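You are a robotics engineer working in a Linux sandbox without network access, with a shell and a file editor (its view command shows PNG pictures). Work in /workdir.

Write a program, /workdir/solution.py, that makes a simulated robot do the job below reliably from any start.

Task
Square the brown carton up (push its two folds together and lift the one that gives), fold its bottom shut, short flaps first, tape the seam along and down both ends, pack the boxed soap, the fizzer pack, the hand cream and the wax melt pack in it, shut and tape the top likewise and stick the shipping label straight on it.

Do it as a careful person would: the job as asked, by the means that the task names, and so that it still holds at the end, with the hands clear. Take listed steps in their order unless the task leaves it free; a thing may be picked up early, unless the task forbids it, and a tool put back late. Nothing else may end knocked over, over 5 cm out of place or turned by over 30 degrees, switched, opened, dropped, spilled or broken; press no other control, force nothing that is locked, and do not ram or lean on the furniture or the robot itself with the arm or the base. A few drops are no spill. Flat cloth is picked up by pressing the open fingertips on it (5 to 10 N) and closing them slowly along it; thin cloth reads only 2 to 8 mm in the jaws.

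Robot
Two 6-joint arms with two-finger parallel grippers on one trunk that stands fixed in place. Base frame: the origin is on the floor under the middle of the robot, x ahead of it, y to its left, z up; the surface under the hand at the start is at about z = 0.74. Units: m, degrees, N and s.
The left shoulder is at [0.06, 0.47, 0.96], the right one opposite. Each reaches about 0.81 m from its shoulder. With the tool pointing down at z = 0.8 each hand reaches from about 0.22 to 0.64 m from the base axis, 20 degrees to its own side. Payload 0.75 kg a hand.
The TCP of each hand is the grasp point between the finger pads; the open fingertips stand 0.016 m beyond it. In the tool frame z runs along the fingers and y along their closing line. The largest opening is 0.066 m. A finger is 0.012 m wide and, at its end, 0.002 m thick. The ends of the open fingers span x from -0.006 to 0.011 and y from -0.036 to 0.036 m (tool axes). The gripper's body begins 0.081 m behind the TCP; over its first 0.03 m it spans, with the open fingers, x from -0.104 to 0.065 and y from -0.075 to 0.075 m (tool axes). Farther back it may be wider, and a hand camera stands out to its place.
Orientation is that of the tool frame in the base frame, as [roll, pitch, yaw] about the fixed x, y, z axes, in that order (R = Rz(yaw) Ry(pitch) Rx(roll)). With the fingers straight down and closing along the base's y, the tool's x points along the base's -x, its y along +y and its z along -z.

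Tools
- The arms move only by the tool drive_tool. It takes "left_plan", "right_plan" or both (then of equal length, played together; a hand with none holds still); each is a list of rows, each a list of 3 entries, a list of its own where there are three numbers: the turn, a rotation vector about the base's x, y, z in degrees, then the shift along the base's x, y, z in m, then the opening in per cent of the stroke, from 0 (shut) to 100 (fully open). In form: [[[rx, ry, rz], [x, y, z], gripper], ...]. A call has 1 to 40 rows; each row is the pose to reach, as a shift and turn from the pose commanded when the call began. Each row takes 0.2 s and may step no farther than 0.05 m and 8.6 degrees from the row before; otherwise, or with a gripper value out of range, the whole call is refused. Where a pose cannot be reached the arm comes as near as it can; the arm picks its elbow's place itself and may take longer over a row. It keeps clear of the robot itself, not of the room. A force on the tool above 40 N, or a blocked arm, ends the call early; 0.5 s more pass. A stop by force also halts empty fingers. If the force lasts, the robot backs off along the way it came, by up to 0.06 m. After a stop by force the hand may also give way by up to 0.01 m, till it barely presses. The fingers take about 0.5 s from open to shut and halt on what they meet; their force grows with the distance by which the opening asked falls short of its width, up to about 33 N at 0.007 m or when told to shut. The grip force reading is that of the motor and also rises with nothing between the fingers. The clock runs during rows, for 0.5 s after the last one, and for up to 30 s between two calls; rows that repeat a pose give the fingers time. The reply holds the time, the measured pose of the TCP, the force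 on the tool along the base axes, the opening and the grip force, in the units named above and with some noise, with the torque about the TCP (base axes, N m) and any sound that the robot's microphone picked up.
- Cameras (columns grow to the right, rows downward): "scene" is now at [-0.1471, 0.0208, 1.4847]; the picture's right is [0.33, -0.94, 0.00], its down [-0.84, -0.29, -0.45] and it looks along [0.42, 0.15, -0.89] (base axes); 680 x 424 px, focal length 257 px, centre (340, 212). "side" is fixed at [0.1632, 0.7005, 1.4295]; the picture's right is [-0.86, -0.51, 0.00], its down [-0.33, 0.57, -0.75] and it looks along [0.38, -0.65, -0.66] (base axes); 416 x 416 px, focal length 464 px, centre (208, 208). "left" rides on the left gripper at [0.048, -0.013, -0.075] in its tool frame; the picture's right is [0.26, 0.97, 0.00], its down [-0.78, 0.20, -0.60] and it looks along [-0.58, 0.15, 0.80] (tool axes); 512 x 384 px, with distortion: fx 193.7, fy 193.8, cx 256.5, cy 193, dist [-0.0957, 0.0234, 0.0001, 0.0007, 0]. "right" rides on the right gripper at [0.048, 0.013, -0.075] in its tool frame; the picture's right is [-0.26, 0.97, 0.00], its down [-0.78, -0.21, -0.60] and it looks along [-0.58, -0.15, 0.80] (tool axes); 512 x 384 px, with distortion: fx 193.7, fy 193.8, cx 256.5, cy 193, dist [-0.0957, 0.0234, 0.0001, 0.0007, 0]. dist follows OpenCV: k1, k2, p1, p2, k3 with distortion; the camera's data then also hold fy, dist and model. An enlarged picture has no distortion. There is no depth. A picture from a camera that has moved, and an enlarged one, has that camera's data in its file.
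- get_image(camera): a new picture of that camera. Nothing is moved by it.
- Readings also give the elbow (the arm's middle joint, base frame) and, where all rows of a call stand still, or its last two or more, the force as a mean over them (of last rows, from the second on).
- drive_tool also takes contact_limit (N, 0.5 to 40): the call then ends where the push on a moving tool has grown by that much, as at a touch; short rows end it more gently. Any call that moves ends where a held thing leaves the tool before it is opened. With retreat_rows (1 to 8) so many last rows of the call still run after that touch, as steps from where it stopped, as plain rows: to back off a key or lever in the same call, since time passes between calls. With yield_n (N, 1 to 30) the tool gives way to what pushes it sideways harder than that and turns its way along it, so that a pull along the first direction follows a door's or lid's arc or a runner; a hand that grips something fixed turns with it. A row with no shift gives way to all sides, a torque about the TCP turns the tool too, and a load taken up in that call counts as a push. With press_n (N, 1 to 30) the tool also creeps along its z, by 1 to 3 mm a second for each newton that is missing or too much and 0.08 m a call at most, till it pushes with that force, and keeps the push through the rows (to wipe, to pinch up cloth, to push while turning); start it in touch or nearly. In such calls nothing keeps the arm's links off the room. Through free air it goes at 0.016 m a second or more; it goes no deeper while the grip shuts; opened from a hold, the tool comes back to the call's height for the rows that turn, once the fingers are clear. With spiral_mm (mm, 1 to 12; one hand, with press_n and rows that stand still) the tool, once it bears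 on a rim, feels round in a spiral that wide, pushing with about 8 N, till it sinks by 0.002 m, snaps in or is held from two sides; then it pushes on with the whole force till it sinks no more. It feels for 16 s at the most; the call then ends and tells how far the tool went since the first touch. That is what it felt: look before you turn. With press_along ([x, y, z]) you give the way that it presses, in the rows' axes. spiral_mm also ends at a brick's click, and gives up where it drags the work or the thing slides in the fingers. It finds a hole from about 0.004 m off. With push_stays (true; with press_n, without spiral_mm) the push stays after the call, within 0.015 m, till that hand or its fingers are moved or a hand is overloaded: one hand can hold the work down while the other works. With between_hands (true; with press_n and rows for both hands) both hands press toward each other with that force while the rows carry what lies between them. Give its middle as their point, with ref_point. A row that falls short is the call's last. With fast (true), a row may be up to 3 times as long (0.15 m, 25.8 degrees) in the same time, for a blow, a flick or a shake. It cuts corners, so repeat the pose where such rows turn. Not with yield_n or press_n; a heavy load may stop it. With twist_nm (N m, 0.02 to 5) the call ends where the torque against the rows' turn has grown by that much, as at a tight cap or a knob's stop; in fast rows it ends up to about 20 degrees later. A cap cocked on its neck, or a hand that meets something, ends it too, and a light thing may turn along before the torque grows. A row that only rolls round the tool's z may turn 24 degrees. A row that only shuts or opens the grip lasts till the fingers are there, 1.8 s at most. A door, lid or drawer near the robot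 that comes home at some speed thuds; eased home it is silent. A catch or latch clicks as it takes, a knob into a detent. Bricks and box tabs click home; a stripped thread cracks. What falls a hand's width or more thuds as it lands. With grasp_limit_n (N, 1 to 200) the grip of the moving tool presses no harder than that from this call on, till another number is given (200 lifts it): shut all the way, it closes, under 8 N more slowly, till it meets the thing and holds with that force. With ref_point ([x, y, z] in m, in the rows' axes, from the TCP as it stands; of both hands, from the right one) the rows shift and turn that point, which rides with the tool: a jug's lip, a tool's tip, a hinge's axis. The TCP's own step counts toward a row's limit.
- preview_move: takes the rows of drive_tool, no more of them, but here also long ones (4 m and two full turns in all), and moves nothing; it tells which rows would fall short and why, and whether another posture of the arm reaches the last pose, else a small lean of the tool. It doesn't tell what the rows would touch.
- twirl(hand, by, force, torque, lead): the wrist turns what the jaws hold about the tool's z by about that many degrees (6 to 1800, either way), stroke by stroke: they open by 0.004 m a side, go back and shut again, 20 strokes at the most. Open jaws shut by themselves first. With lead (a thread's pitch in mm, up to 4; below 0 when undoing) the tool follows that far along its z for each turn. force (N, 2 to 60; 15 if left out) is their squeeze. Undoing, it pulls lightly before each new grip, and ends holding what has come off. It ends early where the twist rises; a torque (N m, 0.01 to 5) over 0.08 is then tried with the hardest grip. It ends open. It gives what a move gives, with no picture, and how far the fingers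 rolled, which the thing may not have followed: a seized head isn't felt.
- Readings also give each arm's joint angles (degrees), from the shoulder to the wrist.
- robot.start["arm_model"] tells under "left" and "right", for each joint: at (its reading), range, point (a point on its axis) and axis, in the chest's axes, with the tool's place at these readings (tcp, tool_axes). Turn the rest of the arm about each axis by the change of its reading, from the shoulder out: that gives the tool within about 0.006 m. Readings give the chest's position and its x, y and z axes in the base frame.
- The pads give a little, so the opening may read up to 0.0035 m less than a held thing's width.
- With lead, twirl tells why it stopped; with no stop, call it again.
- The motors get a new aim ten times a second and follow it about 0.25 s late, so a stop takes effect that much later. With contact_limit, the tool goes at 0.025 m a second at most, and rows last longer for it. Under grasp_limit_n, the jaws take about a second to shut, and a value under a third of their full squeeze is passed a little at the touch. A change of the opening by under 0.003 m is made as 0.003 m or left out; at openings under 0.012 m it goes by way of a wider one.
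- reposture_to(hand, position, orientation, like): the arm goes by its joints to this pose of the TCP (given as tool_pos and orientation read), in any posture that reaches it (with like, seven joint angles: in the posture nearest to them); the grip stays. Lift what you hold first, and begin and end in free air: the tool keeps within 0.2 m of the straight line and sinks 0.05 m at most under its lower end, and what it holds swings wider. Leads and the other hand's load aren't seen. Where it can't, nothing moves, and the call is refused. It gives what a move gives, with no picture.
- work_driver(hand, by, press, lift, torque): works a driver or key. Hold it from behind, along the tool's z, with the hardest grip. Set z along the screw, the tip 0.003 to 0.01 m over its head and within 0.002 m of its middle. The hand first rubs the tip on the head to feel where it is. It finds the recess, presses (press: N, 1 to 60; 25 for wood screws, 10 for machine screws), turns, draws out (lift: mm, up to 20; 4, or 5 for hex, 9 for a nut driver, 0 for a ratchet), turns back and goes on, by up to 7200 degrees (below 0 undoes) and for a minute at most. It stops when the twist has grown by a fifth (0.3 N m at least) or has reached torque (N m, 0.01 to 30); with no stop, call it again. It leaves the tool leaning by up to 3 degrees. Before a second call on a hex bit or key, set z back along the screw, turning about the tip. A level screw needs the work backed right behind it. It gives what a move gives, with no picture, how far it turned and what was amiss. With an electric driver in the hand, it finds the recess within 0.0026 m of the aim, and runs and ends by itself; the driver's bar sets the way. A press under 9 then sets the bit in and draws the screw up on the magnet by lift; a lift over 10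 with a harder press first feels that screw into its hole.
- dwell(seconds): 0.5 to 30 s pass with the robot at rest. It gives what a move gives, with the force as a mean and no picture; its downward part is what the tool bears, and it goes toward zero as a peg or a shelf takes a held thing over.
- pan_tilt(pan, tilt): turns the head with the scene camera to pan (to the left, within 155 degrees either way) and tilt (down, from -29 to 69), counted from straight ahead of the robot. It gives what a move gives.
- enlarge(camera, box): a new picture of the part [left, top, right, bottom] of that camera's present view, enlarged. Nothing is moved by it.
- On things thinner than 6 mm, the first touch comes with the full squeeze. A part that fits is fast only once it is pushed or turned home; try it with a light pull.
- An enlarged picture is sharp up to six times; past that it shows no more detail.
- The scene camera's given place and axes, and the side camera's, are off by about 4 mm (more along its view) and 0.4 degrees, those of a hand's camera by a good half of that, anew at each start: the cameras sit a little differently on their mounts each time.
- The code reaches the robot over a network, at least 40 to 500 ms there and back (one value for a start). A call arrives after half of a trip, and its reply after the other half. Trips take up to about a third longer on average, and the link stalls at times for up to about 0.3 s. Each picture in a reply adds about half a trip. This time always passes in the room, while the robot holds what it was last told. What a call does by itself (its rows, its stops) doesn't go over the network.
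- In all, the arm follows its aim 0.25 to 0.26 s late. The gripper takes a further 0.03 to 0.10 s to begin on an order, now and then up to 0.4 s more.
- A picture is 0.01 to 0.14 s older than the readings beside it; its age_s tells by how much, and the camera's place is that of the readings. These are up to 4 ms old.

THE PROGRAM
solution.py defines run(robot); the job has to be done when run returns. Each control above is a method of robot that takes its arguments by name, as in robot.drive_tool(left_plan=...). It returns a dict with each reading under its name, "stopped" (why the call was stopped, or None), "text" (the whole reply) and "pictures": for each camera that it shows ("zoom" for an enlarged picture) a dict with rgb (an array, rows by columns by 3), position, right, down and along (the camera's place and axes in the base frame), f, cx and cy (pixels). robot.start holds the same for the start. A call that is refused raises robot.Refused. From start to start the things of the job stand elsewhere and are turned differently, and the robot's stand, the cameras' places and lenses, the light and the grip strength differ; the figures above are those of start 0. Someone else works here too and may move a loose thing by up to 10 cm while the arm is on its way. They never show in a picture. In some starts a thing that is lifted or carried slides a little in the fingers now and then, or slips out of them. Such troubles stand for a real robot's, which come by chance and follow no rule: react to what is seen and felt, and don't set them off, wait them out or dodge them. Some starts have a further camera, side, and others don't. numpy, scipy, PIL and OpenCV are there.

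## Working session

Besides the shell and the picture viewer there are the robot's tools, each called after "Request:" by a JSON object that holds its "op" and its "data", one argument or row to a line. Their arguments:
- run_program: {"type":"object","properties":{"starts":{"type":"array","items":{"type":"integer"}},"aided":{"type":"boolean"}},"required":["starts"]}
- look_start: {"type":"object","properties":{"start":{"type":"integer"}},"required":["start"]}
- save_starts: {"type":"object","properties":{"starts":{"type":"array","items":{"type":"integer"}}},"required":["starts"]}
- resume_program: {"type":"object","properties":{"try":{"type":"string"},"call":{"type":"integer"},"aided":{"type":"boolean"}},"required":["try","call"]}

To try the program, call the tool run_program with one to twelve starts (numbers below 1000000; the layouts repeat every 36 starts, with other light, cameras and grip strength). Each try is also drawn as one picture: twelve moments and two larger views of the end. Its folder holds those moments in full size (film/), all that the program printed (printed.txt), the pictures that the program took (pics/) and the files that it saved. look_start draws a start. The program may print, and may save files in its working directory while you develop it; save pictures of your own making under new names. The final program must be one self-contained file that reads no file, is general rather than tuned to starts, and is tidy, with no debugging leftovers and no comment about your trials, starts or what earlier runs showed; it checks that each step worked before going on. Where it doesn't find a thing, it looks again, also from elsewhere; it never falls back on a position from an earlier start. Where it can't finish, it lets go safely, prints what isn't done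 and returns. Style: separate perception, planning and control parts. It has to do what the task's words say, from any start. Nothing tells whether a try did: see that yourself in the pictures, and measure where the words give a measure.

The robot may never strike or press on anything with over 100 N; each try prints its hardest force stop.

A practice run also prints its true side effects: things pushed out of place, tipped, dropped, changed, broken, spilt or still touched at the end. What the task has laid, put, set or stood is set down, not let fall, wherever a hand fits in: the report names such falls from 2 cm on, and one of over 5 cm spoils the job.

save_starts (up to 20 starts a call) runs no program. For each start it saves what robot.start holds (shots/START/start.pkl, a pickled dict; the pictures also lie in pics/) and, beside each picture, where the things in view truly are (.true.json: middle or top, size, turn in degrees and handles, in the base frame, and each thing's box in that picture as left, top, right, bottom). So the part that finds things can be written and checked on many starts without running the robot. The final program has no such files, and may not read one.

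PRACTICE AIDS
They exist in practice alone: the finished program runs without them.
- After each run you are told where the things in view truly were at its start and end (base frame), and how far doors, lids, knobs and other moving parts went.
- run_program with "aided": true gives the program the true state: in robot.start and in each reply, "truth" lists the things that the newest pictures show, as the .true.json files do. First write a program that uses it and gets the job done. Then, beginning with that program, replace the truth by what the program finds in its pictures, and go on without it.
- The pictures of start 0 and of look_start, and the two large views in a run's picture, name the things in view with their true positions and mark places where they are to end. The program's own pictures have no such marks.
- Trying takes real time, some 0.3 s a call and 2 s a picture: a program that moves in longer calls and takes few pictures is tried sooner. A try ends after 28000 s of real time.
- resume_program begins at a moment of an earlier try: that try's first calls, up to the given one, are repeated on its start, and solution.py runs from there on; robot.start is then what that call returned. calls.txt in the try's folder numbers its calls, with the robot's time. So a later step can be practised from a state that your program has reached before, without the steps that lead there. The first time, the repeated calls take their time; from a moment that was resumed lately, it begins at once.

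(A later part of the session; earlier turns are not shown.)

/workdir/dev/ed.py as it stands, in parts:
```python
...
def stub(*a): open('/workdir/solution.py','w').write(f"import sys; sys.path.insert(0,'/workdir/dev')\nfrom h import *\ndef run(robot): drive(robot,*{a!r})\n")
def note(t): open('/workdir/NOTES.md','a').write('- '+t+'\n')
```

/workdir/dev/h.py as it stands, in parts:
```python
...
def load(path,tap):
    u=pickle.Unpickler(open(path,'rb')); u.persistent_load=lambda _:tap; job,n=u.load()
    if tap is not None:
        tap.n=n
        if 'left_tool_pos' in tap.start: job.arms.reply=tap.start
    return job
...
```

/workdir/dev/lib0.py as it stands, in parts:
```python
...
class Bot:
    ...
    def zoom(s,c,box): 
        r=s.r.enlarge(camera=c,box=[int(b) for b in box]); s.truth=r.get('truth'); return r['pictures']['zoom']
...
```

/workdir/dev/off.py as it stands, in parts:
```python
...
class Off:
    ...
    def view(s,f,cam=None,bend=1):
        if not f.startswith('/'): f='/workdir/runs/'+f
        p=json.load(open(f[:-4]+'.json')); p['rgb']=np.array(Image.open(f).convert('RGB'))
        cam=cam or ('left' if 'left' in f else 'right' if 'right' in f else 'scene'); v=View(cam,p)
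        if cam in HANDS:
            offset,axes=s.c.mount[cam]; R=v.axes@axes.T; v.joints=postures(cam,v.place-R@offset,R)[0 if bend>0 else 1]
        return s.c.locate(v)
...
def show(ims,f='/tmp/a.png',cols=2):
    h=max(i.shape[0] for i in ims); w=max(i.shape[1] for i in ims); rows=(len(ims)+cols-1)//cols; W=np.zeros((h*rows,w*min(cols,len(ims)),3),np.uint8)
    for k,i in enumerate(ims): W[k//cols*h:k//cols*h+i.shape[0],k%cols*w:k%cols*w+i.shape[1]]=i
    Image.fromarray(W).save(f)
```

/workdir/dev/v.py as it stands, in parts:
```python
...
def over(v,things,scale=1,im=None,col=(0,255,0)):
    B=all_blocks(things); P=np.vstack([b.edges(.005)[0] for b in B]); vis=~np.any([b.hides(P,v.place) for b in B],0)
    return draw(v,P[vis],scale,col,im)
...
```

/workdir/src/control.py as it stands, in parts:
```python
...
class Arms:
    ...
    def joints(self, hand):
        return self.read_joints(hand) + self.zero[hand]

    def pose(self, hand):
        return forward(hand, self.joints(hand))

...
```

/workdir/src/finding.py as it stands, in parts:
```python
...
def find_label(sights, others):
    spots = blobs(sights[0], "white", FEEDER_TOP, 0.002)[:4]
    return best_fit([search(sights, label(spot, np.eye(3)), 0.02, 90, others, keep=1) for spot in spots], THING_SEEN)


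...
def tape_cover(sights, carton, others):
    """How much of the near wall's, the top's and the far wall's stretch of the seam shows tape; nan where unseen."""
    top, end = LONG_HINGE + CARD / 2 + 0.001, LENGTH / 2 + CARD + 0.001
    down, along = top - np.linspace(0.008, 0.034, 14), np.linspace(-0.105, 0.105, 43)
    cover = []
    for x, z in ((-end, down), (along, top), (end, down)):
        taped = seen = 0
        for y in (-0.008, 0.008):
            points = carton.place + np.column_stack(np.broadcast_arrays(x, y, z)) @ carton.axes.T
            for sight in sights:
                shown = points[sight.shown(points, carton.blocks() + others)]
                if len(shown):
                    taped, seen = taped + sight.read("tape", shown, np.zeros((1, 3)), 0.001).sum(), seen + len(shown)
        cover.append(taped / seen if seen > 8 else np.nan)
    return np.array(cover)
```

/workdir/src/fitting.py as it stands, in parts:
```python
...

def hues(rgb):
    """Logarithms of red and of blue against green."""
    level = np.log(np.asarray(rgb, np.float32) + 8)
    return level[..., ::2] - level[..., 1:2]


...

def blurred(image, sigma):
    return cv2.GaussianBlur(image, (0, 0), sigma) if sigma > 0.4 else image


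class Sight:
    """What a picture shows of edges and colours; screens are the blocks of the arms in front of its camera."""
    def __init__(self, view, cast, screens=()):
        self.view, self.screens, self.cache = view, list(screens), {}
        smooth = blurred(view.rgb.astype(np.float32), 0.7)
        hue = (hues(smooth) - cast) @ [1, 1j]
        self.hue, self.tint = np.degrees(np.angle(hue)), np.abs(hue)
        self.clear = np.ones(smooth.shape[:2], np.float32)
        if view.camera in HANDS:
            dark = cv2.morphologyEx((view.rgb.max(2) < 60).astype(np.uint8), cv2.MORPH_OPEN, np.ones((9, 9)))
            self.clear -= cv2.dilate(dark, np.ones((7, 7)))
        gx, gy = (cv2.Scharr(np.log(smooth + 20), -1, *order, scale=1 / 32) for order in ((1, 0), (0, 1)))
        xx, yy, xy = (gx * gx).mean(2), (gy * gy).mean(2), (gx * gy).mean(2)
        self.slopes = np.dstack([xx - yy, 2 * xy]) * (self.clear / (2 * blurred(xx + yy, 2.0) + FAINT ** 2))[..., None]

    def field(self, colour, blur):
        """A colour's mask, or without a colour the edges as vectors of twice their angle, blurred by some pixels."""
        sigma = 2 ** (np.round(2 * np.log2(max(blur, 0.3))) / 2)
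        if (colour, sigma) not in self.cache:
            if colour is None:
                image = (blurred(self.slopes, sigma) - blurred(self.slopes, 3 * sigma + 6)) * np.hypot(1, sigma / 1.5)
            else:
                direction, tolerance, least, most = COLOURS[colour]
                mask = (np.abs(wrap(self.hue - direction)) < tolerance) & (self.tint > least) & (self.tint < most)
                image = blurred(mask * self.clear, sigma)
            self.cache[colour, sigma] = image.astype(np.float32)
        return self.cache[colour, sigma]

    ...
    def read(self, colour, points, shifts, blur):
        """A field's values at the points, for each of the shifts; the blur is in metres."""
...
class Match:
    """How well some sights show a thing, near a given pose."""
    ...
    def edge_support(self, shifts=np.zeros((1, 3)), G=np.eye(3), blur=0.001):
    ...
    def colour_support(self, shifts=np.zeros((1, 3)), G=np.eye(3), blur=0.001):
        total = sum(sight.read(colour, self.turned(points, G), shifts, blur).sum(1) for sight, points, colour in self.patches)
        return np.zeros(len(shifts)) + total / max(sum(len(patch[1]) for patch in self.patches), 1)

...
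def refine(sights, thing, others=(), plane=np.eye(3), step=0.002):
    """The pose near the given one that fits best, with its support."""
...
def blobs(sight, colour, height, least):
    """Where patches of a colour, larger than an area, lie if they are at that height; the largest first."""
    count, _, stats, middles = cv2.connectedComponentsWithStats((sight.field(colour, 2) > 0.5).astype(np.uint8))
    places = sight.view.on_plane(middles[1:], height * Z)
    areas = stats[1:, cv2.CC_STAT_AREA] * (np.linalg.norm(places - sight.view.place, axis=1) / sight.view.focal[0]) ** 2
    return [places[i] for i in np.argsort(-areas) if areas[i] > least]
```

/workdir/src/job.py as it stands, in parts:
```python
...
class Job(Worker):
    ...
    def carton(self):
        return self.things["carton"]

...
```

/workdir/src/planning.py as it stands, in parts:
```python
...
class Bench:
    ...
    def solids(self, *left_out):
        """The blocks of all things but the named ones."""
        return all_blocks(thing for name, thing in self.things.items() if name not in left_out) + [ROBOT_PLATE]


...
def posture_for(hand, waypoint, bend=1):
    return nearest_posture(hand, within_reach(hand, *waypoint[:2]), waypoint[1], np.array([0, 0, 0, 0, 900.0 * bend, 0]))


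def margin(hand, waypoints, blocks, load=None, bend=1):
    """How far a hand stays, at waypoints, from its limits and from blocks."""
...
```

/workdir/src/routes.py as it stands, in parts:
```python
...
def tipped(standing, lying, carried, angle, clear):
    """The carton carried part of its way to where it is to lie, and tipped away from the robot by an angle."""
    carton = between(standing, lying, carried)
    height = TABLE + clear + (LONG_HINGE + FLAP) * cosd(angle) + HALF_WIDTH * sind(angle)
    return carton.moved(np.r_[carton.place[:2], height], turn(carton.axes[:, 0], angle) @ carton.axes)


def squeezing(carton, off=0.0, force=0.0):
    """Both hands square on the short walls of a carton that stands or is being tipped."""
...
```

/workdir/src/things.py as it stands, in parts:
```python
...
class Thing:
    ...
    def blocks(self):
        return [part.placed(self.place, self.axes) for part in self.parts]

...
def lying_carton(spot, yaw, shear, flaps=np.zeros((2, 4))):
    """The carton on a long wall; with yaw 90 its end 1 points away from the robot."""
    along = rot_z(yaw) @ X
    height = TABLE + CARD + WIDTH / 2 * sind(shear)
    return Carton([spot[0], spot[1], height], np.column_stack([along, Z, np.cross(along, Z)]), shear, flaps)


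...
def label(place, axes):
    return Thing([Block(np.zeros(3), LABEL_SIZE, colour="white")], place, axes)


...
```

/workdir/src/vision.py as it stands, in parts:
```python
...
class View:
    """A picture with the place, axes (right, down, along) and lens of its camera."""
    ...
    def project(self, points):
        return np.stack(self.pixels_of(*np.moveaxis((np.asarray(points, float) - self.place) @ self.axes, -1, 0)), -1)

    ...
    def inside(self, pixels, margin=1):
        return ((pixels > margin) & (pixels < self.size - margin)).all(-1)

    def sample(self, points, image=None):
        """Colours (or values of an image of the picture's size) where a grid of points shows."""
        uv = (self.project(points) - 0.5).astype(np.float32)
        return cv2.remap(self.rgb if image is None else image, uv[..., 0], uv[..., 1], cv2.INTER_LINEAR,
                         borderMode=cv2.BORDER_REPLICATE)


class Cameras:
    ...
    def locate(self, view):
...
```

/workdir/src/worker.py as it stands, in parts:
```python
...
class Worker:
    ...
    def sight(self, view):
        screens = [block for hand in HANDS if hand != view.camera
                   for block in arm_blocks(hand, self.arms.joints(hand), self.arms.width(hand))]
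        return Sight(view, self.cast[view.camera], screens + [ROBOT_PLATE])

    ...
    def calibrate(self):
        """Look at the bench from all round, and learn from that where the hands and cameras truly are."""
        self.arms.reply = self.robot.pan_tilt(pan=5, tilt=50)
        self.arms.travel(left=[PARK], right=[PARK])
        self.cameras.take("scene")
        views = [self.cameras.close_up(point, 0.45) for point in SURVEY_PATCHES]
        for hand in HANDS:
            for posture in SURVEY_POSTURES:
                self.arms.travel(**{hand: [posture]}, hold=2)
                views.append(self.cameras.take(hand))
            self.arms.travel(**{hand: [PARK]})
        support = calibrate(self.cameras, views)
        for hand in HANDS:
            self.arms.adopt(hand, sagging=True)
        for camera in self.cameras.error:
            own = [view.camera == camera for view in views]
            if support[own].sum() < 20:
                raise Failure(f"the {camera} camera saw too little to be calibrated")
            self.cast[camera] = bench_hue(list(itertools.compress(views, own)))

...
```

```bash
cd /workdir && cat runs/072_start11/dev.log | cut -c1-170 | grep -v '  fit' | grep -v '^  [ F]' | head -40;  tail -6 runs/072_start11/trace.log | cut -c1-200; ls runs/072_start11/sg | tr '\n' ' '; ls runs/072_start11/film | tr '\n' ' '
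```

```text
[151] == 5 tape the bottom
[154]  track hand cream 2 (0.610,0.149,0.764 y-60.4) | true [0.612 0.154 0.764] y121.0 t0
[155]  track gun 0 (0.636,-0.200,0.769 y-101.6) | true 
[156]   plan take the tape gun 11 
[159]  track gun 0 (0.636,-0.200,0.769 y-101.6) | true [ 0.638 -0.197  0.769] y-102.0 t0
[171]  track gun 1 (0.571,-0.025,0.769 y-86.6) | true [ 0.572 -0.023  0.769] y-86.0 t0
[173] gun width 0.0218 tilt 30
[178] tcp in gun [-86.329 -26.5    -1.064] swivel 54.29110667155734
[178]   transit left 3 16
[182]  track carton 1 (0.344,0.003,0.866 y44.3) sh90 fl[90, 90, 52, 54] | true [0.292, 0.06, 0.866] y-135.0 t90 babf=53 frbf=53 lebf=90 lew=89 ribf=88 riw=89
[185]  seek carton (0.343,0.005,0.866 y45.8) sh90 fl[90, 90, 90, 90] | true [0.289, 0.058, 0.867] y-135.0 t90 babf=90 batf=1 frbf=90 lebf=90 lew=92 ribf=90
[186] roller [-146.    3.  -49.] F [  1.6 -12.1  -1. ]
[190] tcp in gun [-86.029 -26.5    -1.968] swivel 55.15281361249604
[191] drive_tool ['heard: rip, rip, rip']
[191] roller [-72. -24.  14.] F [ 0.2  4.4 -3.3]
[192] drive_tool ['heard: rip, rip']
[192] roller [-59.  -3.  13.] F [ 1.1 -7.4  6.9]
[194] drive_tool ['heard: rip, rip, rip']
[195] drive_tool ['heard: rip, rip, rip']
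[196] drive_tool ['heard: rip, rip']
[196] roller [92.  2.  5.] F [-5.5  0.2  0.9]
[199] drive_tool ['heard: rip']
[199] roller [143.  -0.   8.] F [-7.5  0.1 -5.3]
[200] drive_tool ['heard: rip']
[200] roller [123.  -2.   7.] F [12.7  4.3 -1.3]
[201] drive_tool ['heard: rip, rip']
[201] roller [120.   0. -41.] F [ 6.4  7.1 -1.6]
[202] drive_tool ['heard: snap']
[202] roller [120.  -2. -45.] F [10.2  3.6 -4.8]
[203] roller [184.  -1.  66.] F [-8.5  2.1 -8.3]
[205]   transit left 2 4
[210]   plan look from nearby 65 
[210]   transit left 4 3
[214] tape [0.962 0.743 1.   ]
[214] SAVED s6
[214] == 6 lay the carton down
[215]   plan lay the carton down 15 (0.335,0.000,0.818 y70.0) sh90 fl[90, 90, 90, 90]
[216]  track carton 6 (0.341,0.006,0.866 y43.7) sh90 fl[90, 90, 90, 90] | true [0.289, 0.062, 0.866] y-136.0 t90 babf=90 frbf=90 frtf=2 lebf=90 lew=92 ribf=90
[217]   transit right 2 6
[226] drive_tool ['stopped in row 32 (right hand): the force on the tool passed its limit at 49 N (the readings are from after the stop); the commanded pose is']
[221] L p[419.9,135.1,900.8] lag[-2.2,-0.4,1.9] push[0,0,0] F[1,0,2] w47 R p[210.2,-61.3,894.8] lag[-0.8,-2.9,7.9] push[0,0,0] F[-1,-2,2] w46 | [0.289, 0.062, 0.866] y-136.0 t90 babf=90 frbf=90 lebf=9
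[222] L p[416.9,135.2,900.7] lag[0.8,-0.4,2.0] push[0,0,0] F[-1,1,2] w47 R p[210.0,-64.2,902.9] lag[-0.6,-0.1,-0.2] push[0,0,0] F[0,-3,2] w46 | [0.289, 0.062, 0.866] y-136.0 t90 babf=90 frbf=90 lebf=9
[223] L p[417.9,134.8,902.9] lag[-0.2,-0.1,-0.2] push[0,0,0] F[0,0,2] w47 | [0.289, 0.062, 0.866] y-136.0 t90 babf=90 frbf=90 lebf=90 lew=92 ribf=90 riw=92
[224] L p[409.1,125.9,901.9] lag[-2.2,-1.6,0.8] push[-7,-6,0] F[14,4,-3] w47 R p[218.2,-51.4,903.4] lag[2.1,-2.5,-0.7] push[7,6,0] F[-8,-8,1] w46 | [0.287, 0.063, 0.867] y-137.0 t90 babf=90 frbf=90 le
[225] L p[409.1,125.7,913.9] lag[-2.2,-1.3,3.8] push[-7,-6,0] F[12,3,-4] w47 R p[218.0,-51.8,919.9] lag[2.3,-2.0,-2.2] push[7,6,0] F[-7,-3,-3] w46 | [0.287, 0.062, 0.881] y-137.0 t90 babf=90 frbf=90 l
[226] L p[411.0,111.6,875.7] lag[0.0,0.0,0.0] push[0,0,0] F[5,-2,-3] w47 R p[324.0,-136.3,892.3] lag[0.0,0.0,0.0] push[0,0,0] F[-3,-4,6] w46 | [0.343, -0.005, 0.896] y-109.0 t179 babf=90 frbf=90 frtf=
153.pkl 154.pkl 155.pkl 158.pkl 159.pkl 163.pkl 164.pkl 170.pkl 171.pkl 177.pkl 178.pkl 182.pkl 185.pkl 189.pkl 190.pkl 213.pkl 214.pkl 215.pkl 216.pkl 00_314s.png 01_331s.png 02_370s.png 03_391s.png 04_415s.png 05_462s.png 06_489s.png 07_553s.png 08_585s.png 09_621s.png 10_697s.png 11_698s.png 
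```

```bash
cd /workdir && dev/p <<'E'
j=load('/workdir/runs/072_start11/failed.pkl',None); T=j.things
print(T['label'].place,T['label'].axes[:,0],T['feeder'].blocks()[0].centre)
lying=lying_carton((.335,0),70,90,[[0]*4,[90]*4]); st=T['carton']; B=j.bench.solids('carton')[:-1]
for a in (0,30,45,60,70,80,90):
    r=squeezing(tipped(st,lying,1,a,.015),0,9); print(a,r['right'][0],round(margin('right',[r['right']],B,bend=-1)*1000),posture_for('right',r['right'],-1).round())
print(j.arms.joints('right').round(), j.arms.pose('right'))
s=sg(72,214); f=cv2.imread('/workdir/runs/072_start11/film/10_697s.png')[...,::-1]; print(f.shape)
show([s.view.rgb,np.dstack([s.field('tape',.3)*255]*3).astype(np.uint8),f,sg(72,213).view.rgb])
E
```

```text
[ 0.3816 -0.2735  0.815 ] [ 0.9737 -0.2279  0.    ] [ 0.4069 -0.2794  0.777 ]
0 [ 0.2533 -0.1075  0.9177] 51 [ 55.  15. 149. -17. -67.   4.]
30 [ 0.275  -0.1157  0.9543] 55 [ 47.  10. 148. -28. -66.  40.]
45 [ 0.2871 -0.1204  0.9523] 55 [ 45.  14. 147. -26. -73.  53.]
60 [ 0.3    -0.1251  0.9379] 52 [ 42.  18. 146. -28. -76.  68.]
70 [ 0.3083 -0.1281  0.9212] 43 [ 41.  23. 145. -30. -79.  76.]
80 [ 0.3161 -0.1309  0.8996] 18 [ 39.  28. 143. -31. -82.  85.]
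90 [ 0.3231 -0.1335  0.8735] 18 [ 37.  35. 141. -33. -86.  93.]
[ 37.  32. 141. -34. -87.  92.] (array([ 0.324 , -0.1363,  0.8923]), array([[-0.9399, -0.0413,  0.339 ],
       [ 0.3404, -0.0309,  0.9398],
       [-0.0283,  0.9987,  0.0431]]))
(400, 640, 3)
```

View /tmp/a.png

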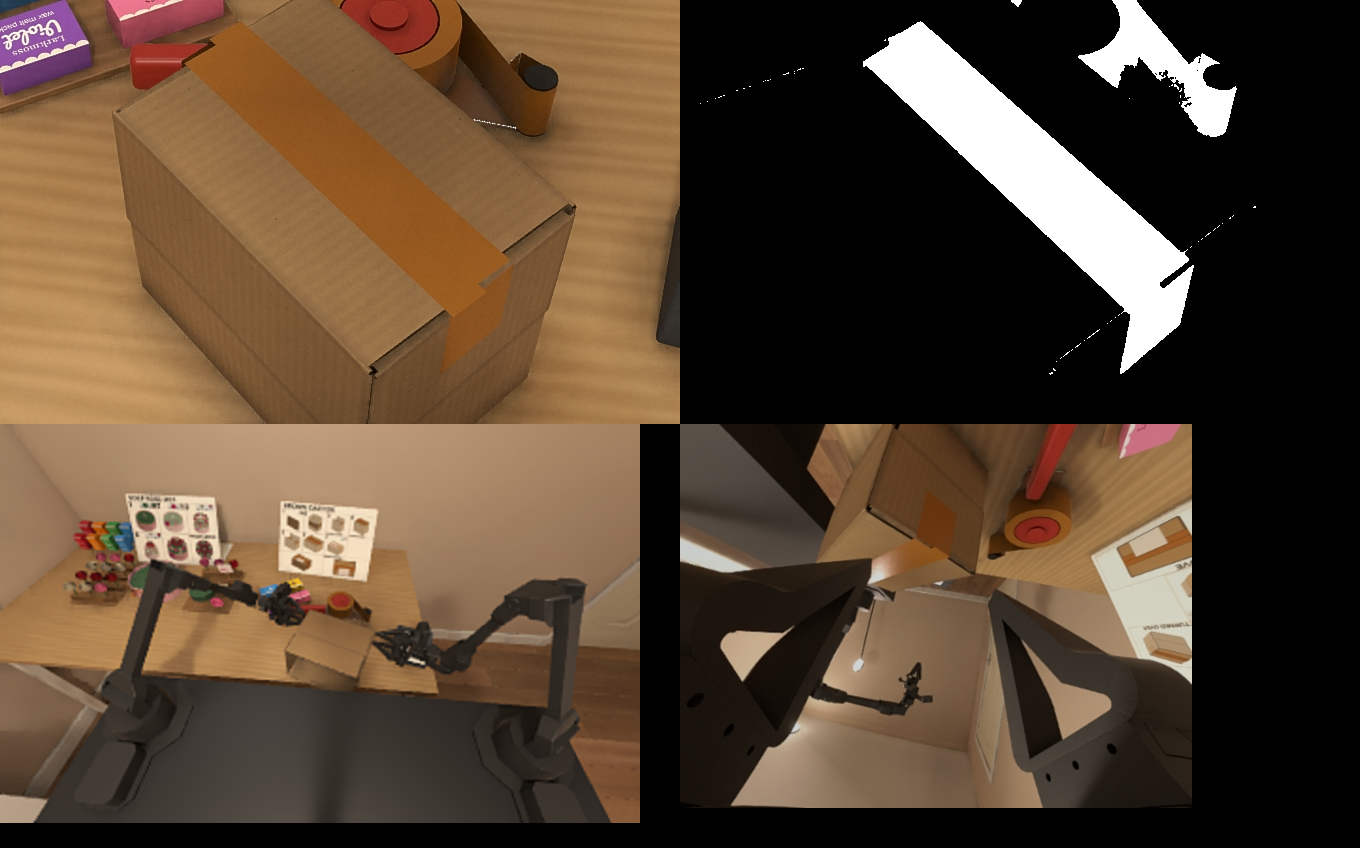

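```bash
cd /workdir && ls runs/068_start11/pics | grep zoom.png | tr '\n' ' '; dev/p <<'E'
import json
from PIL import Image
j=load('/workdir/runs/068_start11/s1.pkl',None)
fs=sorted(glob.glob('/workdir/runs/068_start11/pics/*zoom.png')); f=fs[8]
p=json.load(open(f[:-4]+'.json')); p['rgb']=np.array(Image.open(f).convert('RGB')); v=j.cameras.locate(View('scene',p)); s=Sight(v,j.cast['scene'])
print(blobs(s,'white',FEEDER_TOP,.002))
a=j.things['label']; b=refine([s],label((.359,-.270,.815),a.axes))[0]; print(b.place)
for t in (a,b): m=Match([s],t); print(m.edge_support(),m.colour_support(),m.edge_support(blur=.002))
show([over(v,[b],1,over(v,[a]),(255,0,0)),np.dstack([s.field('white',.3)*255]*3).astype(np.uint8)])
E
```

```text
005_zoom.png 006_zoom.png 007_zoom.png 008_zoom.png 009_zoom.png 010_zoom.png 059_zoom.png 060_zoom.png 062_zoom.png 063_zoom.png 064_zoom.png 065_zoom.png 066_zoom.png 067_zoom.png 074_zoom.png 078_zoom.png 084_zoom.png 088_zoom.png 094_zoom.png [array([ 0.3729, -0.2939,  0.815 ])]
[ 0.3567 -0.2675  0.815 ]
[0.4786] [0.9242] [0.3439]
[0.6922] [0.9744] [0.5958]
```

View /tmp/a.png

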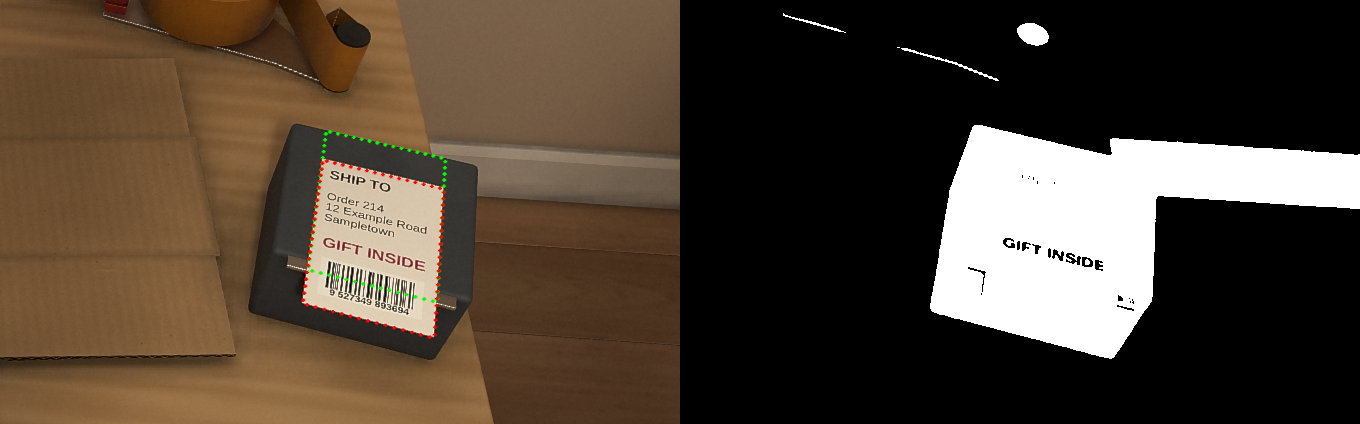

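```bash
cd /workdir && dev/p <<'E'
betw('fitting','def hues(rgb):','def blurred(','''def shades(rgb):
    """Logarithms of red and of blue against green, and of green."""
    level = np.log(np.asarray(rgb, np.float32) + 8)
    return np.concatenate([level[..., ::2] - level[..., 1:2], level[..., 1:2]], -1)


def bench_shade(views):
    """The shade of the bench top, which tells a camera's colour cast and exposure."""
    x, y = np.meshgrid(np.linspace(0.3, 0.65, 40), np.linspace(-0.15, 0.3, 40))
    points = np.dstack([x, y, np.full_like(x, TABLE)])
    colours = np.vstack([view.sample(points)[view.inside(view.project(points))] for view in views])
    return np.median(shades(colours[colours.max(1) > 60]), 0)


''')
sub('fitting','''        hue = (hues(smooth) - cast) @ [1, 1j]
        self.hue, self.tint = np.degrees(np.angle(hue)), np.abs(hue)''','''        shade = shades(smooth) - cast
        hue = shade[..., :2] @ [1, 1j]
        self.hue, self.tint, self.light = np.degrees(np.angle(hue)), np.abs(hue), shade[..., 2]''')
sub('fitting','''                image = blurred(mask * self.clear, sigma)''','''                if colour == "white":
                    mask &= self.light > 0.05
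                image = blurred(mask * self.clear, sigma)''')
sub('worker','bench_hue','bench_shade')
sub('finding','label(spot, np.eye(3)), 0.02, 90, others, keep=1)','label(spot, np.eye(3)), 0.035, 90, others, keep=2)')
betw('finding','        taped = seen = 0','    return np.array(cover)','''        points = carton.place + np.vstack([np.column_stack(np.broadcast_arrays(x, y, z)) for y in (-0.008, 0.008)]) @ carton.axes.T
        shown = np.array([sight.shown(points, carton.blocks() + others) for sight in sights])
        taped = np.array([sight.read("tape", points, np.zeros((1, 3)), 0.001)[0] > 0.5 for sight in sights])
        cover.append((shown & taped).any(0).sum() / shown.any(0).sum() if shown.any(0).sum() > 8 else np.nan)
''')
note('run 072: taping OK in job form (gun swivelled by lifting with 14N grip; hold from hand camera only). label mask needed brightness (feeder is also neutral)')
stub()
E
```

```text
(no output)
```

Request:
{"op": "run_program", "data": {
  "starts": [11,4],
  "aided": true
}}

```text
start 11: the program ran to its end; ended at 213 s after 85 calls; force stops 1, the hardest at 46 N; side effects: order carton right is still touched; order carton back is still touched; order carton left is still touched; picture: runs/073_start11/film.png
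truly, at the start (base frame, m): brown carton middle [0.413, 0.078, 0.742], turned -84.0 degrees; boxed soap middle [0.683, 0.194, 0.763], turned 121.0 degrees; brown carton inside top [0.369, 0.074, 0.818], turned -84.0 degrees; fizzer pack middle [0.63, 0.283, 0.767], turned 121.0 degrees; hand cream middle [0.612, 0.154, 0.764], turned 121.0 degrees; wax melt pack middle [0.56, 0.245, 0.761], turned 121.0 degrees; shipping label middle [0.361, -0.267, 0.815], turned -103.0 degrees; brown carton back bottom flap middle [0.339, -0.08, 0.751], turned to 0.0 degrees (shut 90.0, open 0.0); pink rosette middle [0.538, 0.474, 0.786], turned -90.0 degrees; brown carton back wall middle [0.428, -0.071, 0.751], turned to 178.0 degrees (shut 90.0, open 0.0); brown carton front bottom flap middle [0.325, 0.069, 0.742], turned to 0.0 degrees (shut 90.0, open 0.0); brown carton left bottom flap middle [0.325, 0.105, 0.748], turned to 0.0 degrees (shut 90.0, open 0.0); brown carton left wall middle [0.41, 0.113, 0.748], turned to 2.0 degrees (shut 90.0, open 0.0); label feeder middle [0.386, -0.272, 0.777], turned -103.0 degrees; brown carton left top flap middle [0.494, 0.121, 0.748], turned to 0.0 degrees (shut 90.0, open 0.0); hat box price card middle [0.612, 0.47, 0.783], turned -90.0 degrees
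truly, at the end (base frame, m): brown carton middle [0.342, 0.115, 0.743], turned -94.0 degrees; boxed soap middle [0.683, 0.194, 0.763], turned 121.0 degrees; brown carton inside top [0.298, 0.119, 0.82], turned -94.0 degrees; fizzer pack middle [0.63, 0.283, 0.767], turned 121.0 degrees; hand cream middle [0.612, 0.154, 0.764], turned 121.0 degrees; wax melt pack middle [0.56, 0.245, 0.761], turned 121.0 degrees; shipping label middle [0.361, -0.267, 0.815], turned -103.0 degrees; brown carton left wall middle [0.348, 0.207, 0.817], turned to 74.5 degrees (shut 90.0, open 0.0); brown carton back wall middle [0.34, 0.077, 0.891], turned to 105.5 degrees (shut 90.0, open 0.0); brown carton right wall middle [0.334, -0.016, 0.818], turned to 74.5 degrees (shut 90.0, open 0.0); brown carton left bottom flap middle [0.263, 0.213, 0.817], turned to -0.0 degrees (shut 90.0, open 0.0); brown carton left top flap middle [0.433, 0.202, 0.817], turned to 0.0 degrees (shut 90.0, open 0.0); brown carton back bottom flap middle [0.251, 0.082, 0.891], turned to -0.0 degrees (shut 90.0, open 0.0); brown carton back top flap middle [0.429, 0.071, 0.891], turned to 0.0 degrees (shut 90.0, open 0.0); brown carton right bottom flap middle [0.249, -0.01, 0.817], turned to -0.0 degrees (shut 90.0, open 0.0); brown carton right top flap middle [0.419, -0.021, 0.817], turned to -0.0 degrees (shut 90.0, open 0.0)
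truly, parts that move: brown carton back bottom flap turns from 90 (shut) to 0 (open) degrees: 0 at the start, 0 to 0 on the way, -0 at the end; brown carton back wall turns from 90 (shut) to 0 (open) degrees: 178 at the start, 98 to 178 on the way, 105.5 at the end; brown carton front bottom flap turns from 90 (shut) to 0 (open) degrees: 0 at the start, 0 to 0 on the way, 0 at the end; brown carton left bottom flap turns from 90 (shut) to 0 (open) degrees: 0 at the start, 0 to 0 on the way, -0 at the end; brown carton left wall turns from 90 (shut) to 0 (open) degrees: 2 at the start, 2 to 82 on the way, 74.5 at the end; brown carton left top flap turns from 90 (shut) to 0 (open) degrees: 0 at the start, 0 to 0 on the way, 0 at the end; brown carton front top flap turns from 90 (shut) to 0 (open) degrees: 0 at the start, 0 to 0 on the way, 0 at the end; brown carton back top flap turns from 90 (shut) to 0 (open) degrees: 0 at the start, 0 to 0 on the way, 0 at the end
FAILED 1 square the carton up Failure('a move ended early: stopped in row 8 (left hand): the force on the tool passed its limit at 46 N (the readings are from after the stop); the commanded pose is now the measured one') call 85

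start 4: the program ran to its end; ended at 367 s after 134 calls; force stops 0; side effects: none; picture: runs/073_start4/film.png
truly, at the start (base frame, m): brown carton middle [0.329, 0.101, 0.742], turned -79.0 degrees; boxed soap middle [0.576, 0.211, 0.763], turned 70.0 degrees; brown carton inside top [0.286, 0.092, 0.818], turned -79.0 degrees; fizzer pack middle [0.612, 0.308, 0.767], turned 70.0 degrees; hand cream middle [0.5, 0.241, 0.764], turned 70.0 degrees; wax melt pack middle [0.538, 0.339, 0.761], turned 70.0 degrees; shipping label middle [0.338, -0.268, 0.815], turned -95.0 degrees; pink rosette middle [0.438, 0.474, 0.786], turned -90.0 degrees; brown carton back bottom flap middle [0.272, -0.063, 0.751], turned to 0.0 degrees (shut 90.0, open 0.0); brown carton back wall middle [0.359, -0.046, 0.751], turned to 178.0 degrees (shut 90.0, open 0.0); brown carton right bottom flap middle [0.283, -0.097, 0.744], turned to -0.0 degrees (shut 90.0, open 0.0); brown carton right wall middle [0.366, -0.08, 0.744], turned to 2.0 degrees (shut 90.0, open 0.0); hat box price card middle [0.512, 0.47, 0.783], turned -90.0 degrees; brown carton front bottom flap middle [0.242, 0.084, 0.742], turned to 0.0 degrees (shut 90.0, open 0.0); greeting card pick middle [0.578, 0.472, 0.805], turned -90.0 degrees; brown carton left bottom flap middle [0.239, 0.119, 0.748], turned to 0.0 degrees (shut 90.0, open 0.0)
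truly, at the end (base frame, m): brown carton middle [0.286, 0.065, 0.866], turned -138.0 degrees; boxed soap middle [0.576, 0.211, 0.763], turned 70.0 degrees; brown carton inside top [0.338, 0.008, 0.911], turned -138.0 degrees; fizzer pack middle [0.612, 0.308, 0.767], turned 70.0 degrees; hand cream middle [0.5, 0.241, 0.764], turned 70.0 degrees; wax melt pack middle [0.538, 0.339, 0.761], turned 70.0 degrees; shipping label middle [0.338, -0.268, 0.815], turned -95.0 degrees; brown carton front bottom flap middle [0.307, 0.043, 0.94], turned to 53.0 degrees (shut 90.0, open 0.0); brown carton back bottom flap middle [0.368, -0.027, 0.94], turned to 53.1 degrees (shut 90.0, open 0.0); brown carton right bottom flap middle [0.283, -0.042, 0.915], turned to 87.5 degrees (shut 90.0, open 0.0); brown carton left bottom flap middle [0.392, 0.057, 0.915], turned to 87.5 degrees (shut 90.0, open 0.0); brown carton back wall middle [0.388, -0.049, 0.866], turned to 90.5 degrees (shut 90.0, open 0.0); brown carton right wall middle [0.254, -0.067, 0.866], turned to 89.5 degrees (shut 90.0, open 0.0); brown carton left wall middle [0.42, 0.083, 0.866], turned to 89.5 degrees (shut 90.0, open 0.0); brown carton front top flap middle [0.286, 0.065, 0.778], turned to 0.6 degrees (shut 90.0, open 0.0); brown carton back top flap middle [0.388, -0.049, 0.778], turned to 0.7 degrees (shut 90.0, open 0.0)
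truly, parts that move: brown carton back bottom flap turns from 90 (shut) to 0 (open) degrees: 0 at the start, -7.4 to 90.3 on the way, 53.1 at the end; brown carton back wall turns from 90 (shut) to 0 (open) degrees: 178 at the start, 45 to 178 on the way, 90.5 at the end; brown carton right bottom flap turns from 90 (shut) to 0 (open) degrees: -0 at the start, -0 to 144.3 on the way, 87.5 at the end; brown carton right wall turns from 90 (shut) to 0 (open) degrees: 2 at the start, 2 to 135 on the way, 89.5 at the end; brown carton front bottom flap turns from 90 (shut) to 0 (open) degrees: 0 at the start, 0 to 90.3 on the way, 53 at the end; brown carton left bottom flap turns from 90 (shut) to 0 (open) degrees: 0 at the start, 0 to 144.4 on the way, 87.5 at the end; brown carton left top flap turns from 90 (shut) to 0 (open) degrees: 0 at the start, 0 to 0 on the way, 0 at the end; brown carton front top flap turns from 90 (shut) to 0 (open) degrees: 0 at the start, 0 to 1.3 on the way, 0.6 at the end
FAILED 4 fold the long bottom flaps Failure('the long flaps spring back too far') call 134
```

```bash
cd /workdir && grep -E 'floors|label|plan' runs/073_start11/dev.log | cut -c1-170;  tail -12 runs/073_start11/trace.log | cut -c1-200; grep -E 'floors|label|plan|seek carton' runs/073_start4/dev.log | cut -c1-170; grep -E '^\[(7[0-9]|8[0-9])\]' runs/073_start4/trace.log | cut -c1-200; python dev/v.py 073_start4 134
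```

```text
[46]  seek label (0.357,-0.266,0.815 y-13.6) | true [ 0.361 -0.267  0.815] y-103.0 t0
[51]   plan square the carton up 14 (0.330,0.065,0.746 y90.0) sh2 fl[0, 0, 0, 0]
[75] floors {'left': np.float64(0.0007036121920571681), 'right': np.float64(-0.001979015176812757)}
    self.move_both([{"left": left_stop(tube, floors["left"] + STOP_HEIGHT, push=-4 * left),
[73] L p[339.2,267.1,754.7] lag[2.3,-0.5,0.1] push[0,0,0] F[4,0,-4] w0 R p[342.6,-103.1,770.7] lag[-0.7,-1.5,-2.1] push[0,0,0] F[2,1,-2] w66 | [0.341, 0.137, 0.742] y-90.0 t0 lew=2
[74] L p[342.5,266.4,755.0] lag[-0.9,0.2,-0.2] push[0,0,0] F[2,0,-3] w0 R p[340.4,-106.0,766.9] lag[1.5,1.3,1.6] push[0,0,0] F[1,1,-3] w66 | [0.341, 0.137, 0.742] y-90.0 t0 lew=2
[75] L p[341.1,266.6,754.8] lag[0.5,-0.0,-0.0] push[0,0,0] F[3,-1,-2] w0 R p[343.3,-104.2,769.4] lag[-1.4,-0.4,-0.9] push[0,0,0] F[1,3,-1] w66 | [0.341, 0.137, 0.742] y-90.0 t0 lew=2
[76] L p[340.2,257.4,753.4] lag[1.4,-0.8,1.4] push[0,-2,0] F[-4,4,4] w0 R p[340.5,-93.5,770.0] lag[1.4,-1.0,-1.4] push[0,2,0] F[-2,-5,1] w66 | [0.341, 0.137, 0.742] y-90.0 t0 lew=2
[77] L p[341.2,256.5,753.5] lag[0.4,0.1,1.3] push[0,-12,0] F[-2,12,2] w0 R p[340.5,-93.3,770.0] lag[1.4,-1.2,-1.4] push[0,12,0] F[-3,-14,1] w66 | [0.342, 0.136, 0.742] y-90.0 t0 lew=2
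[78] L p[341.4,256.2,753.5] lag[0.2,0.4,1.3] push[0,-12,0] F[-2,11,3] w0 R p[339.6,-92.6,788.9] lag[2.3,0.3,3.5] push[0,12,-1] F[0,-12,-4] w66 | [0.342, 0.136, 0.747] y-90.0 t3 lew=2
[79] L p[341.5,256.1,753.5] lag[0.1,0.5,1.3] push[0,-18,0] F[-3,20,6] w0 R p[339.6,-91.2,791.7] lag[2.2,-1.1,0.7] push[0,18,-1] F[1,-16,-2] w66 | [0.342, 0.136, 0.742] y-90.0 t0 lew=10
[80] L p[341.7,255.7,753.7] lag[-0.1,1.0,1.1] push[0,-18,0] F[-2,19,4] w0 R p[339.5,-83.9,818.8] lag[2.3,-1.7,-0.2] push[0,18,-3] F[1,-16,1] w66 | [0.342, 0.135, 0.742] y-90.0 t0 lew=21
[81] L p[341.8,255.4,753.7] lag[-0.2,1.2,1.1] push[0,-14,0] F[-3,14,3] w0 R p[339.6,-72.6,844.8] lag[2.2,-2.6,-1.6] push[0,14,-3] F[0,-12,2] w66 | [0.342, 0.135, 0.742] y-90.0 t0 lew=32
[82] L p[342.1,255.1,753.5] lag[-0.5,1.5,1.3] push[0,-10,0] F[-1,11,2] w0 R p[339.4,-46.7,879.5] lag[2.4,-5.7,-4.0] push[0,10,-3] F[1,-7,2] w66 | [0.342, 0.134, 0.742] y-90.0 t0 lew=49
[83] L p[342.2,254.8,753.5] lag[-0.6,1.8,1.3] push[0,-7,0] F[-1,9,0] w0 R p[336.9,25.8,917.1] lag[4.9,-0.8,2.7] push[0,7,-4] F[-4,-13,5] w66 | [0.34, 0.132, 0.743] y-91.0 t1 lew=82
[85] L p[348.7,237.9,753.4] lag[0.0,0.0,0.0] push[0,0,0] F[2,-2,0] w0 R p[332.2,-7.5,915.5] lag[0.0,0.0,0.0] push[0,0,0] F[-2,-6,0] w66 | [0.342, 0.115, 0.743] y-94.0 t0 lew=74 riw=74
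[44]  seek carton (0.344,0.034,0.746 y102.2) sh2 fl[0, 0, 0, 0] | true [0.329, 0.101, 0.742] y-79.0 t0
[46]  seek label (0.341,-0.261,0.815 y-3.8) | true [ 0.338 -0.268  0.815] y-95.0 t0
[51]   plan square the carton up 12 (0.330,0.050,0.746 y97.0) sh2 fl[0, 0, 0, 0]
[58]  seek carton (0.333,0.049,0.746 y97.4) sh2 fl[0, 0, 0, 0] | true [0.325, 0.117, 0.742] y-83.0 t0 lew=2 riw=2
[73] floors {'right': np.float64(-0.002014773927625556), 'left': np.float64(6.221211586833388e-06)}
[82]  seek carton (0.325,0.114,0.817 y96.6) sh80 fl[0, 0, 0, 0] | true [0.324, 0.116, 0.743] y-84.0 t1 lew=82 riw=82
[91]  seek carton (0.330,0.095,0.818 y96.5) sh85 fl[0, 0, 0, 0] | true [0.332, 0.085, 0.742] y-84.0 t0 lew=89 riw=89
[92]   plan stand the carton up 12 (0.335,0.015,0.866 y45.0) sh90 fl[0, 0, 0, 0]
[106]  seek carton (0.337,0.012,0.866 y45.0) sh92 fl[0, 0, 0, 0] | true [0.285, 0.065, 0.866] y-136.0 t90 babf=-1 lew=87 riw=87
[120]  seek carton (0.337,0.013,0.866 y44.7) sh90 fl[87, 85, 0, 0] | true [0.285, 0.065, 0.866] y-136.0 t90 babf=-1 lebf=87 lew=88 ribf=87 riw=88
[134]  seek carton (0.338,0.014,0.866 y43.0) sh90 fl[90, 90, -22, 82] | true [0.286, 0.065, 0.866] y-138.0 t90 babf=53 batf=1 frbf=53 frtf=1 lebf=88 lew=90 ribf=88 riw=90
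[70] L p[308.1,251.9,755.9] lag[-0.6,0.5,-1.7] push[0,0,0] F[2,-1,-4] w0 R p[353.3,-118.3,767.1] lag[2.2,2.6,1.4] push[0,0,0] F[2,2,-2] w66 | [0.325, 0.117, 0.742] y-83.0 t0 lew=2 riw=2
[71] L p[307.6,252.2,754.1] lag[-0.1,0.2,-0.0] push[0,0,0] F[2,-1,-3] w0 R p[354.2,-116.6,768.6] lag[1.3,0.8,-0.1] push[0,0,0] F[-1,-2,-2] w66 | [0.325, 0.117, 0.742] y-83.0 t0 lew=2 riw=2
[72] R p[356.5,-114.8,769.0] lag[-1.1,-0.9,-0.5] push[0,0,0] F[2,1,-2] w66 | [0.325, 0.117, 0.742] y-83.0 t0 lew=2 riw=2
[73] R p[355.6,-116.8,767.6] lag[-0.2,1.1,0.9] push[0,0,0] F[1,1,-2] w66 | [0.325, 0.117, 0.742] y-83.0 t0 lew=2 riw=2
[74] L p[308.4,241.7,753.5] lag[0.5,0.8,0.6] push[0,-2,0] F[-1,2,1] w0 R p[350.8,-104.0,768.8] lag[3.3,-1.7,-0.3] push[0,2,0] F[-3,-4,1] w66 | [0.325, 0.12, 0.742] y-83.0 t0 lew=2 riw=2
[75] L p[309.8,241.4,753.3] lag[-1.0,1.1,0.8] push[2,-12,0] F[-2,13,1] w0 R p[351.2,-104.0,768.3] lag[2.9,-1.7,0.2] push[-2,12,0] F[-3,-15,4] w66 | [0.325, 0.12, 0.742] y-84.0 t0 lew=2 riw=2
[76] L p[310.1,241.3,753.3] lag[-1.2,1.2,0.8] push[2,-12,0] F[-2,10,1] w0 R p[350.4,-103.3,788.1] lag[3.5,-0.3,4.2] push[-2,12,-1] F[0,-11,-3] w66 | [0.325, 0.12, 0.748] y-84.0 t3 lew=2 riw=2
[77] L p[309.9,241.3,753.3] lag[-1.1,1.2,0.8] push[2,-18,0] F[-3,18,3] w0 R p[349.1,-102.0,789.6] lag[4.8,-1.5,2.7] push[-2,18,-1] F[2,-19,-1] w66 | [0.325, 0.12, 0.742] y-84.0 t0 lew=10 riw=10
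[78] L p[310.1,241.2,753.3] lag[-1.2,1.3,0.8] push[2,-18,0] F[-2,17,2] w0 R p[348.1,-94.4,816.8] lag[4.8,-2.5,1.8] push[-2,18,-3] F[1,-17,1] w66 | [0.325, 0.12, 0.742] y-84.0 t0 lew=21 riw=21
[79] L p[310.1,241.2,753.1] lag[-1.2,1.3,1.0] push[2,-14,0] F[-2,12,0] w0 R p[347.8,-82.8,843.5] lag[3.8,-3.8,-0.3] push[-2,14,-3] F[1,-11,1] w66 | [0.325, 0.119, 0.742] y-84.0 t0 lew=32 riw=32
[80] L p[309.8,240.7,753.1] lag[-0.9,1.8,1.0] push[1,-10,0] F[-2,9,1] w0 R p[345.3,-59.7,876.1] lag[3.4,-4.2,-0.7] push[-1,10,-3] F[1,-8,2] w66 | [0.325, 0.118, 0.742] y-84.0 t0 lew=47 riw=47
[81] L p[309.4,239.6,753.4] lag[-0.5,2.8,0.8] push[1,-7,0] F[-2,7,0] w0 R p[333.3,14.9,917.1] lag[5.4,-2.1,2.6] push[-1,7,-4] F[-4,-12,4] w66 | [0.324, 0.116, 0.743] y-84.0 t1 lew=82 riw=82
[83] L p[315.1,218.3,752.8] lag[-0.7,-4.3,1.3] push[0,-4,0] F[-6,13,10] w0 R p[335.1,-11.6,916.3] lag[5.9,-4.5,2.1] push[0,4,-3] F[4,4,2] w66 | [0.327, 0.094, 0.743] y-85.0 t0 lew=80 riw=80
[84] R p[335.4,-8.4,917.3] lag[5.1,-2.8,2.1] push[0,3,-13] F[-4,-9,18] w65 | [0.328, 0.093, 0.743] y-85.0 t0 lew=82 riw=82
[85] L p[312.2,229.4,774.1] lag[0.5,-0.5,-0.0] push[0,0,0] F[2,-2,-3] w0 | [0.328, 0.093, 0.742] y-85.0 t0 lew=81 riw=81
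[86] L p[343.9,601.7,1093.6] lag[0.6,0.9,0.9] push[0,0,0] F[0,-1,-3] w0 | [0.328, 0.094, 0.742] y-85.0 t0 lew=81 riw=81
[88] R p[332.0,105.0,881.2] lag[-5.3,2.9,0.7] push[0,-1,-6] F[-3,-8,10] w65 | [0.332, 0.085, 0.742] y-84.0 t0 lew=135 riw=135
[89] R p[335.9,33.0,922.4] lag[-0.5,0.2,2.1] push[0,0,0] F[4,5,-1] w66 | [0.332, 0.085, 0.742] y-84.0 t0 lew=100 riw=100
```

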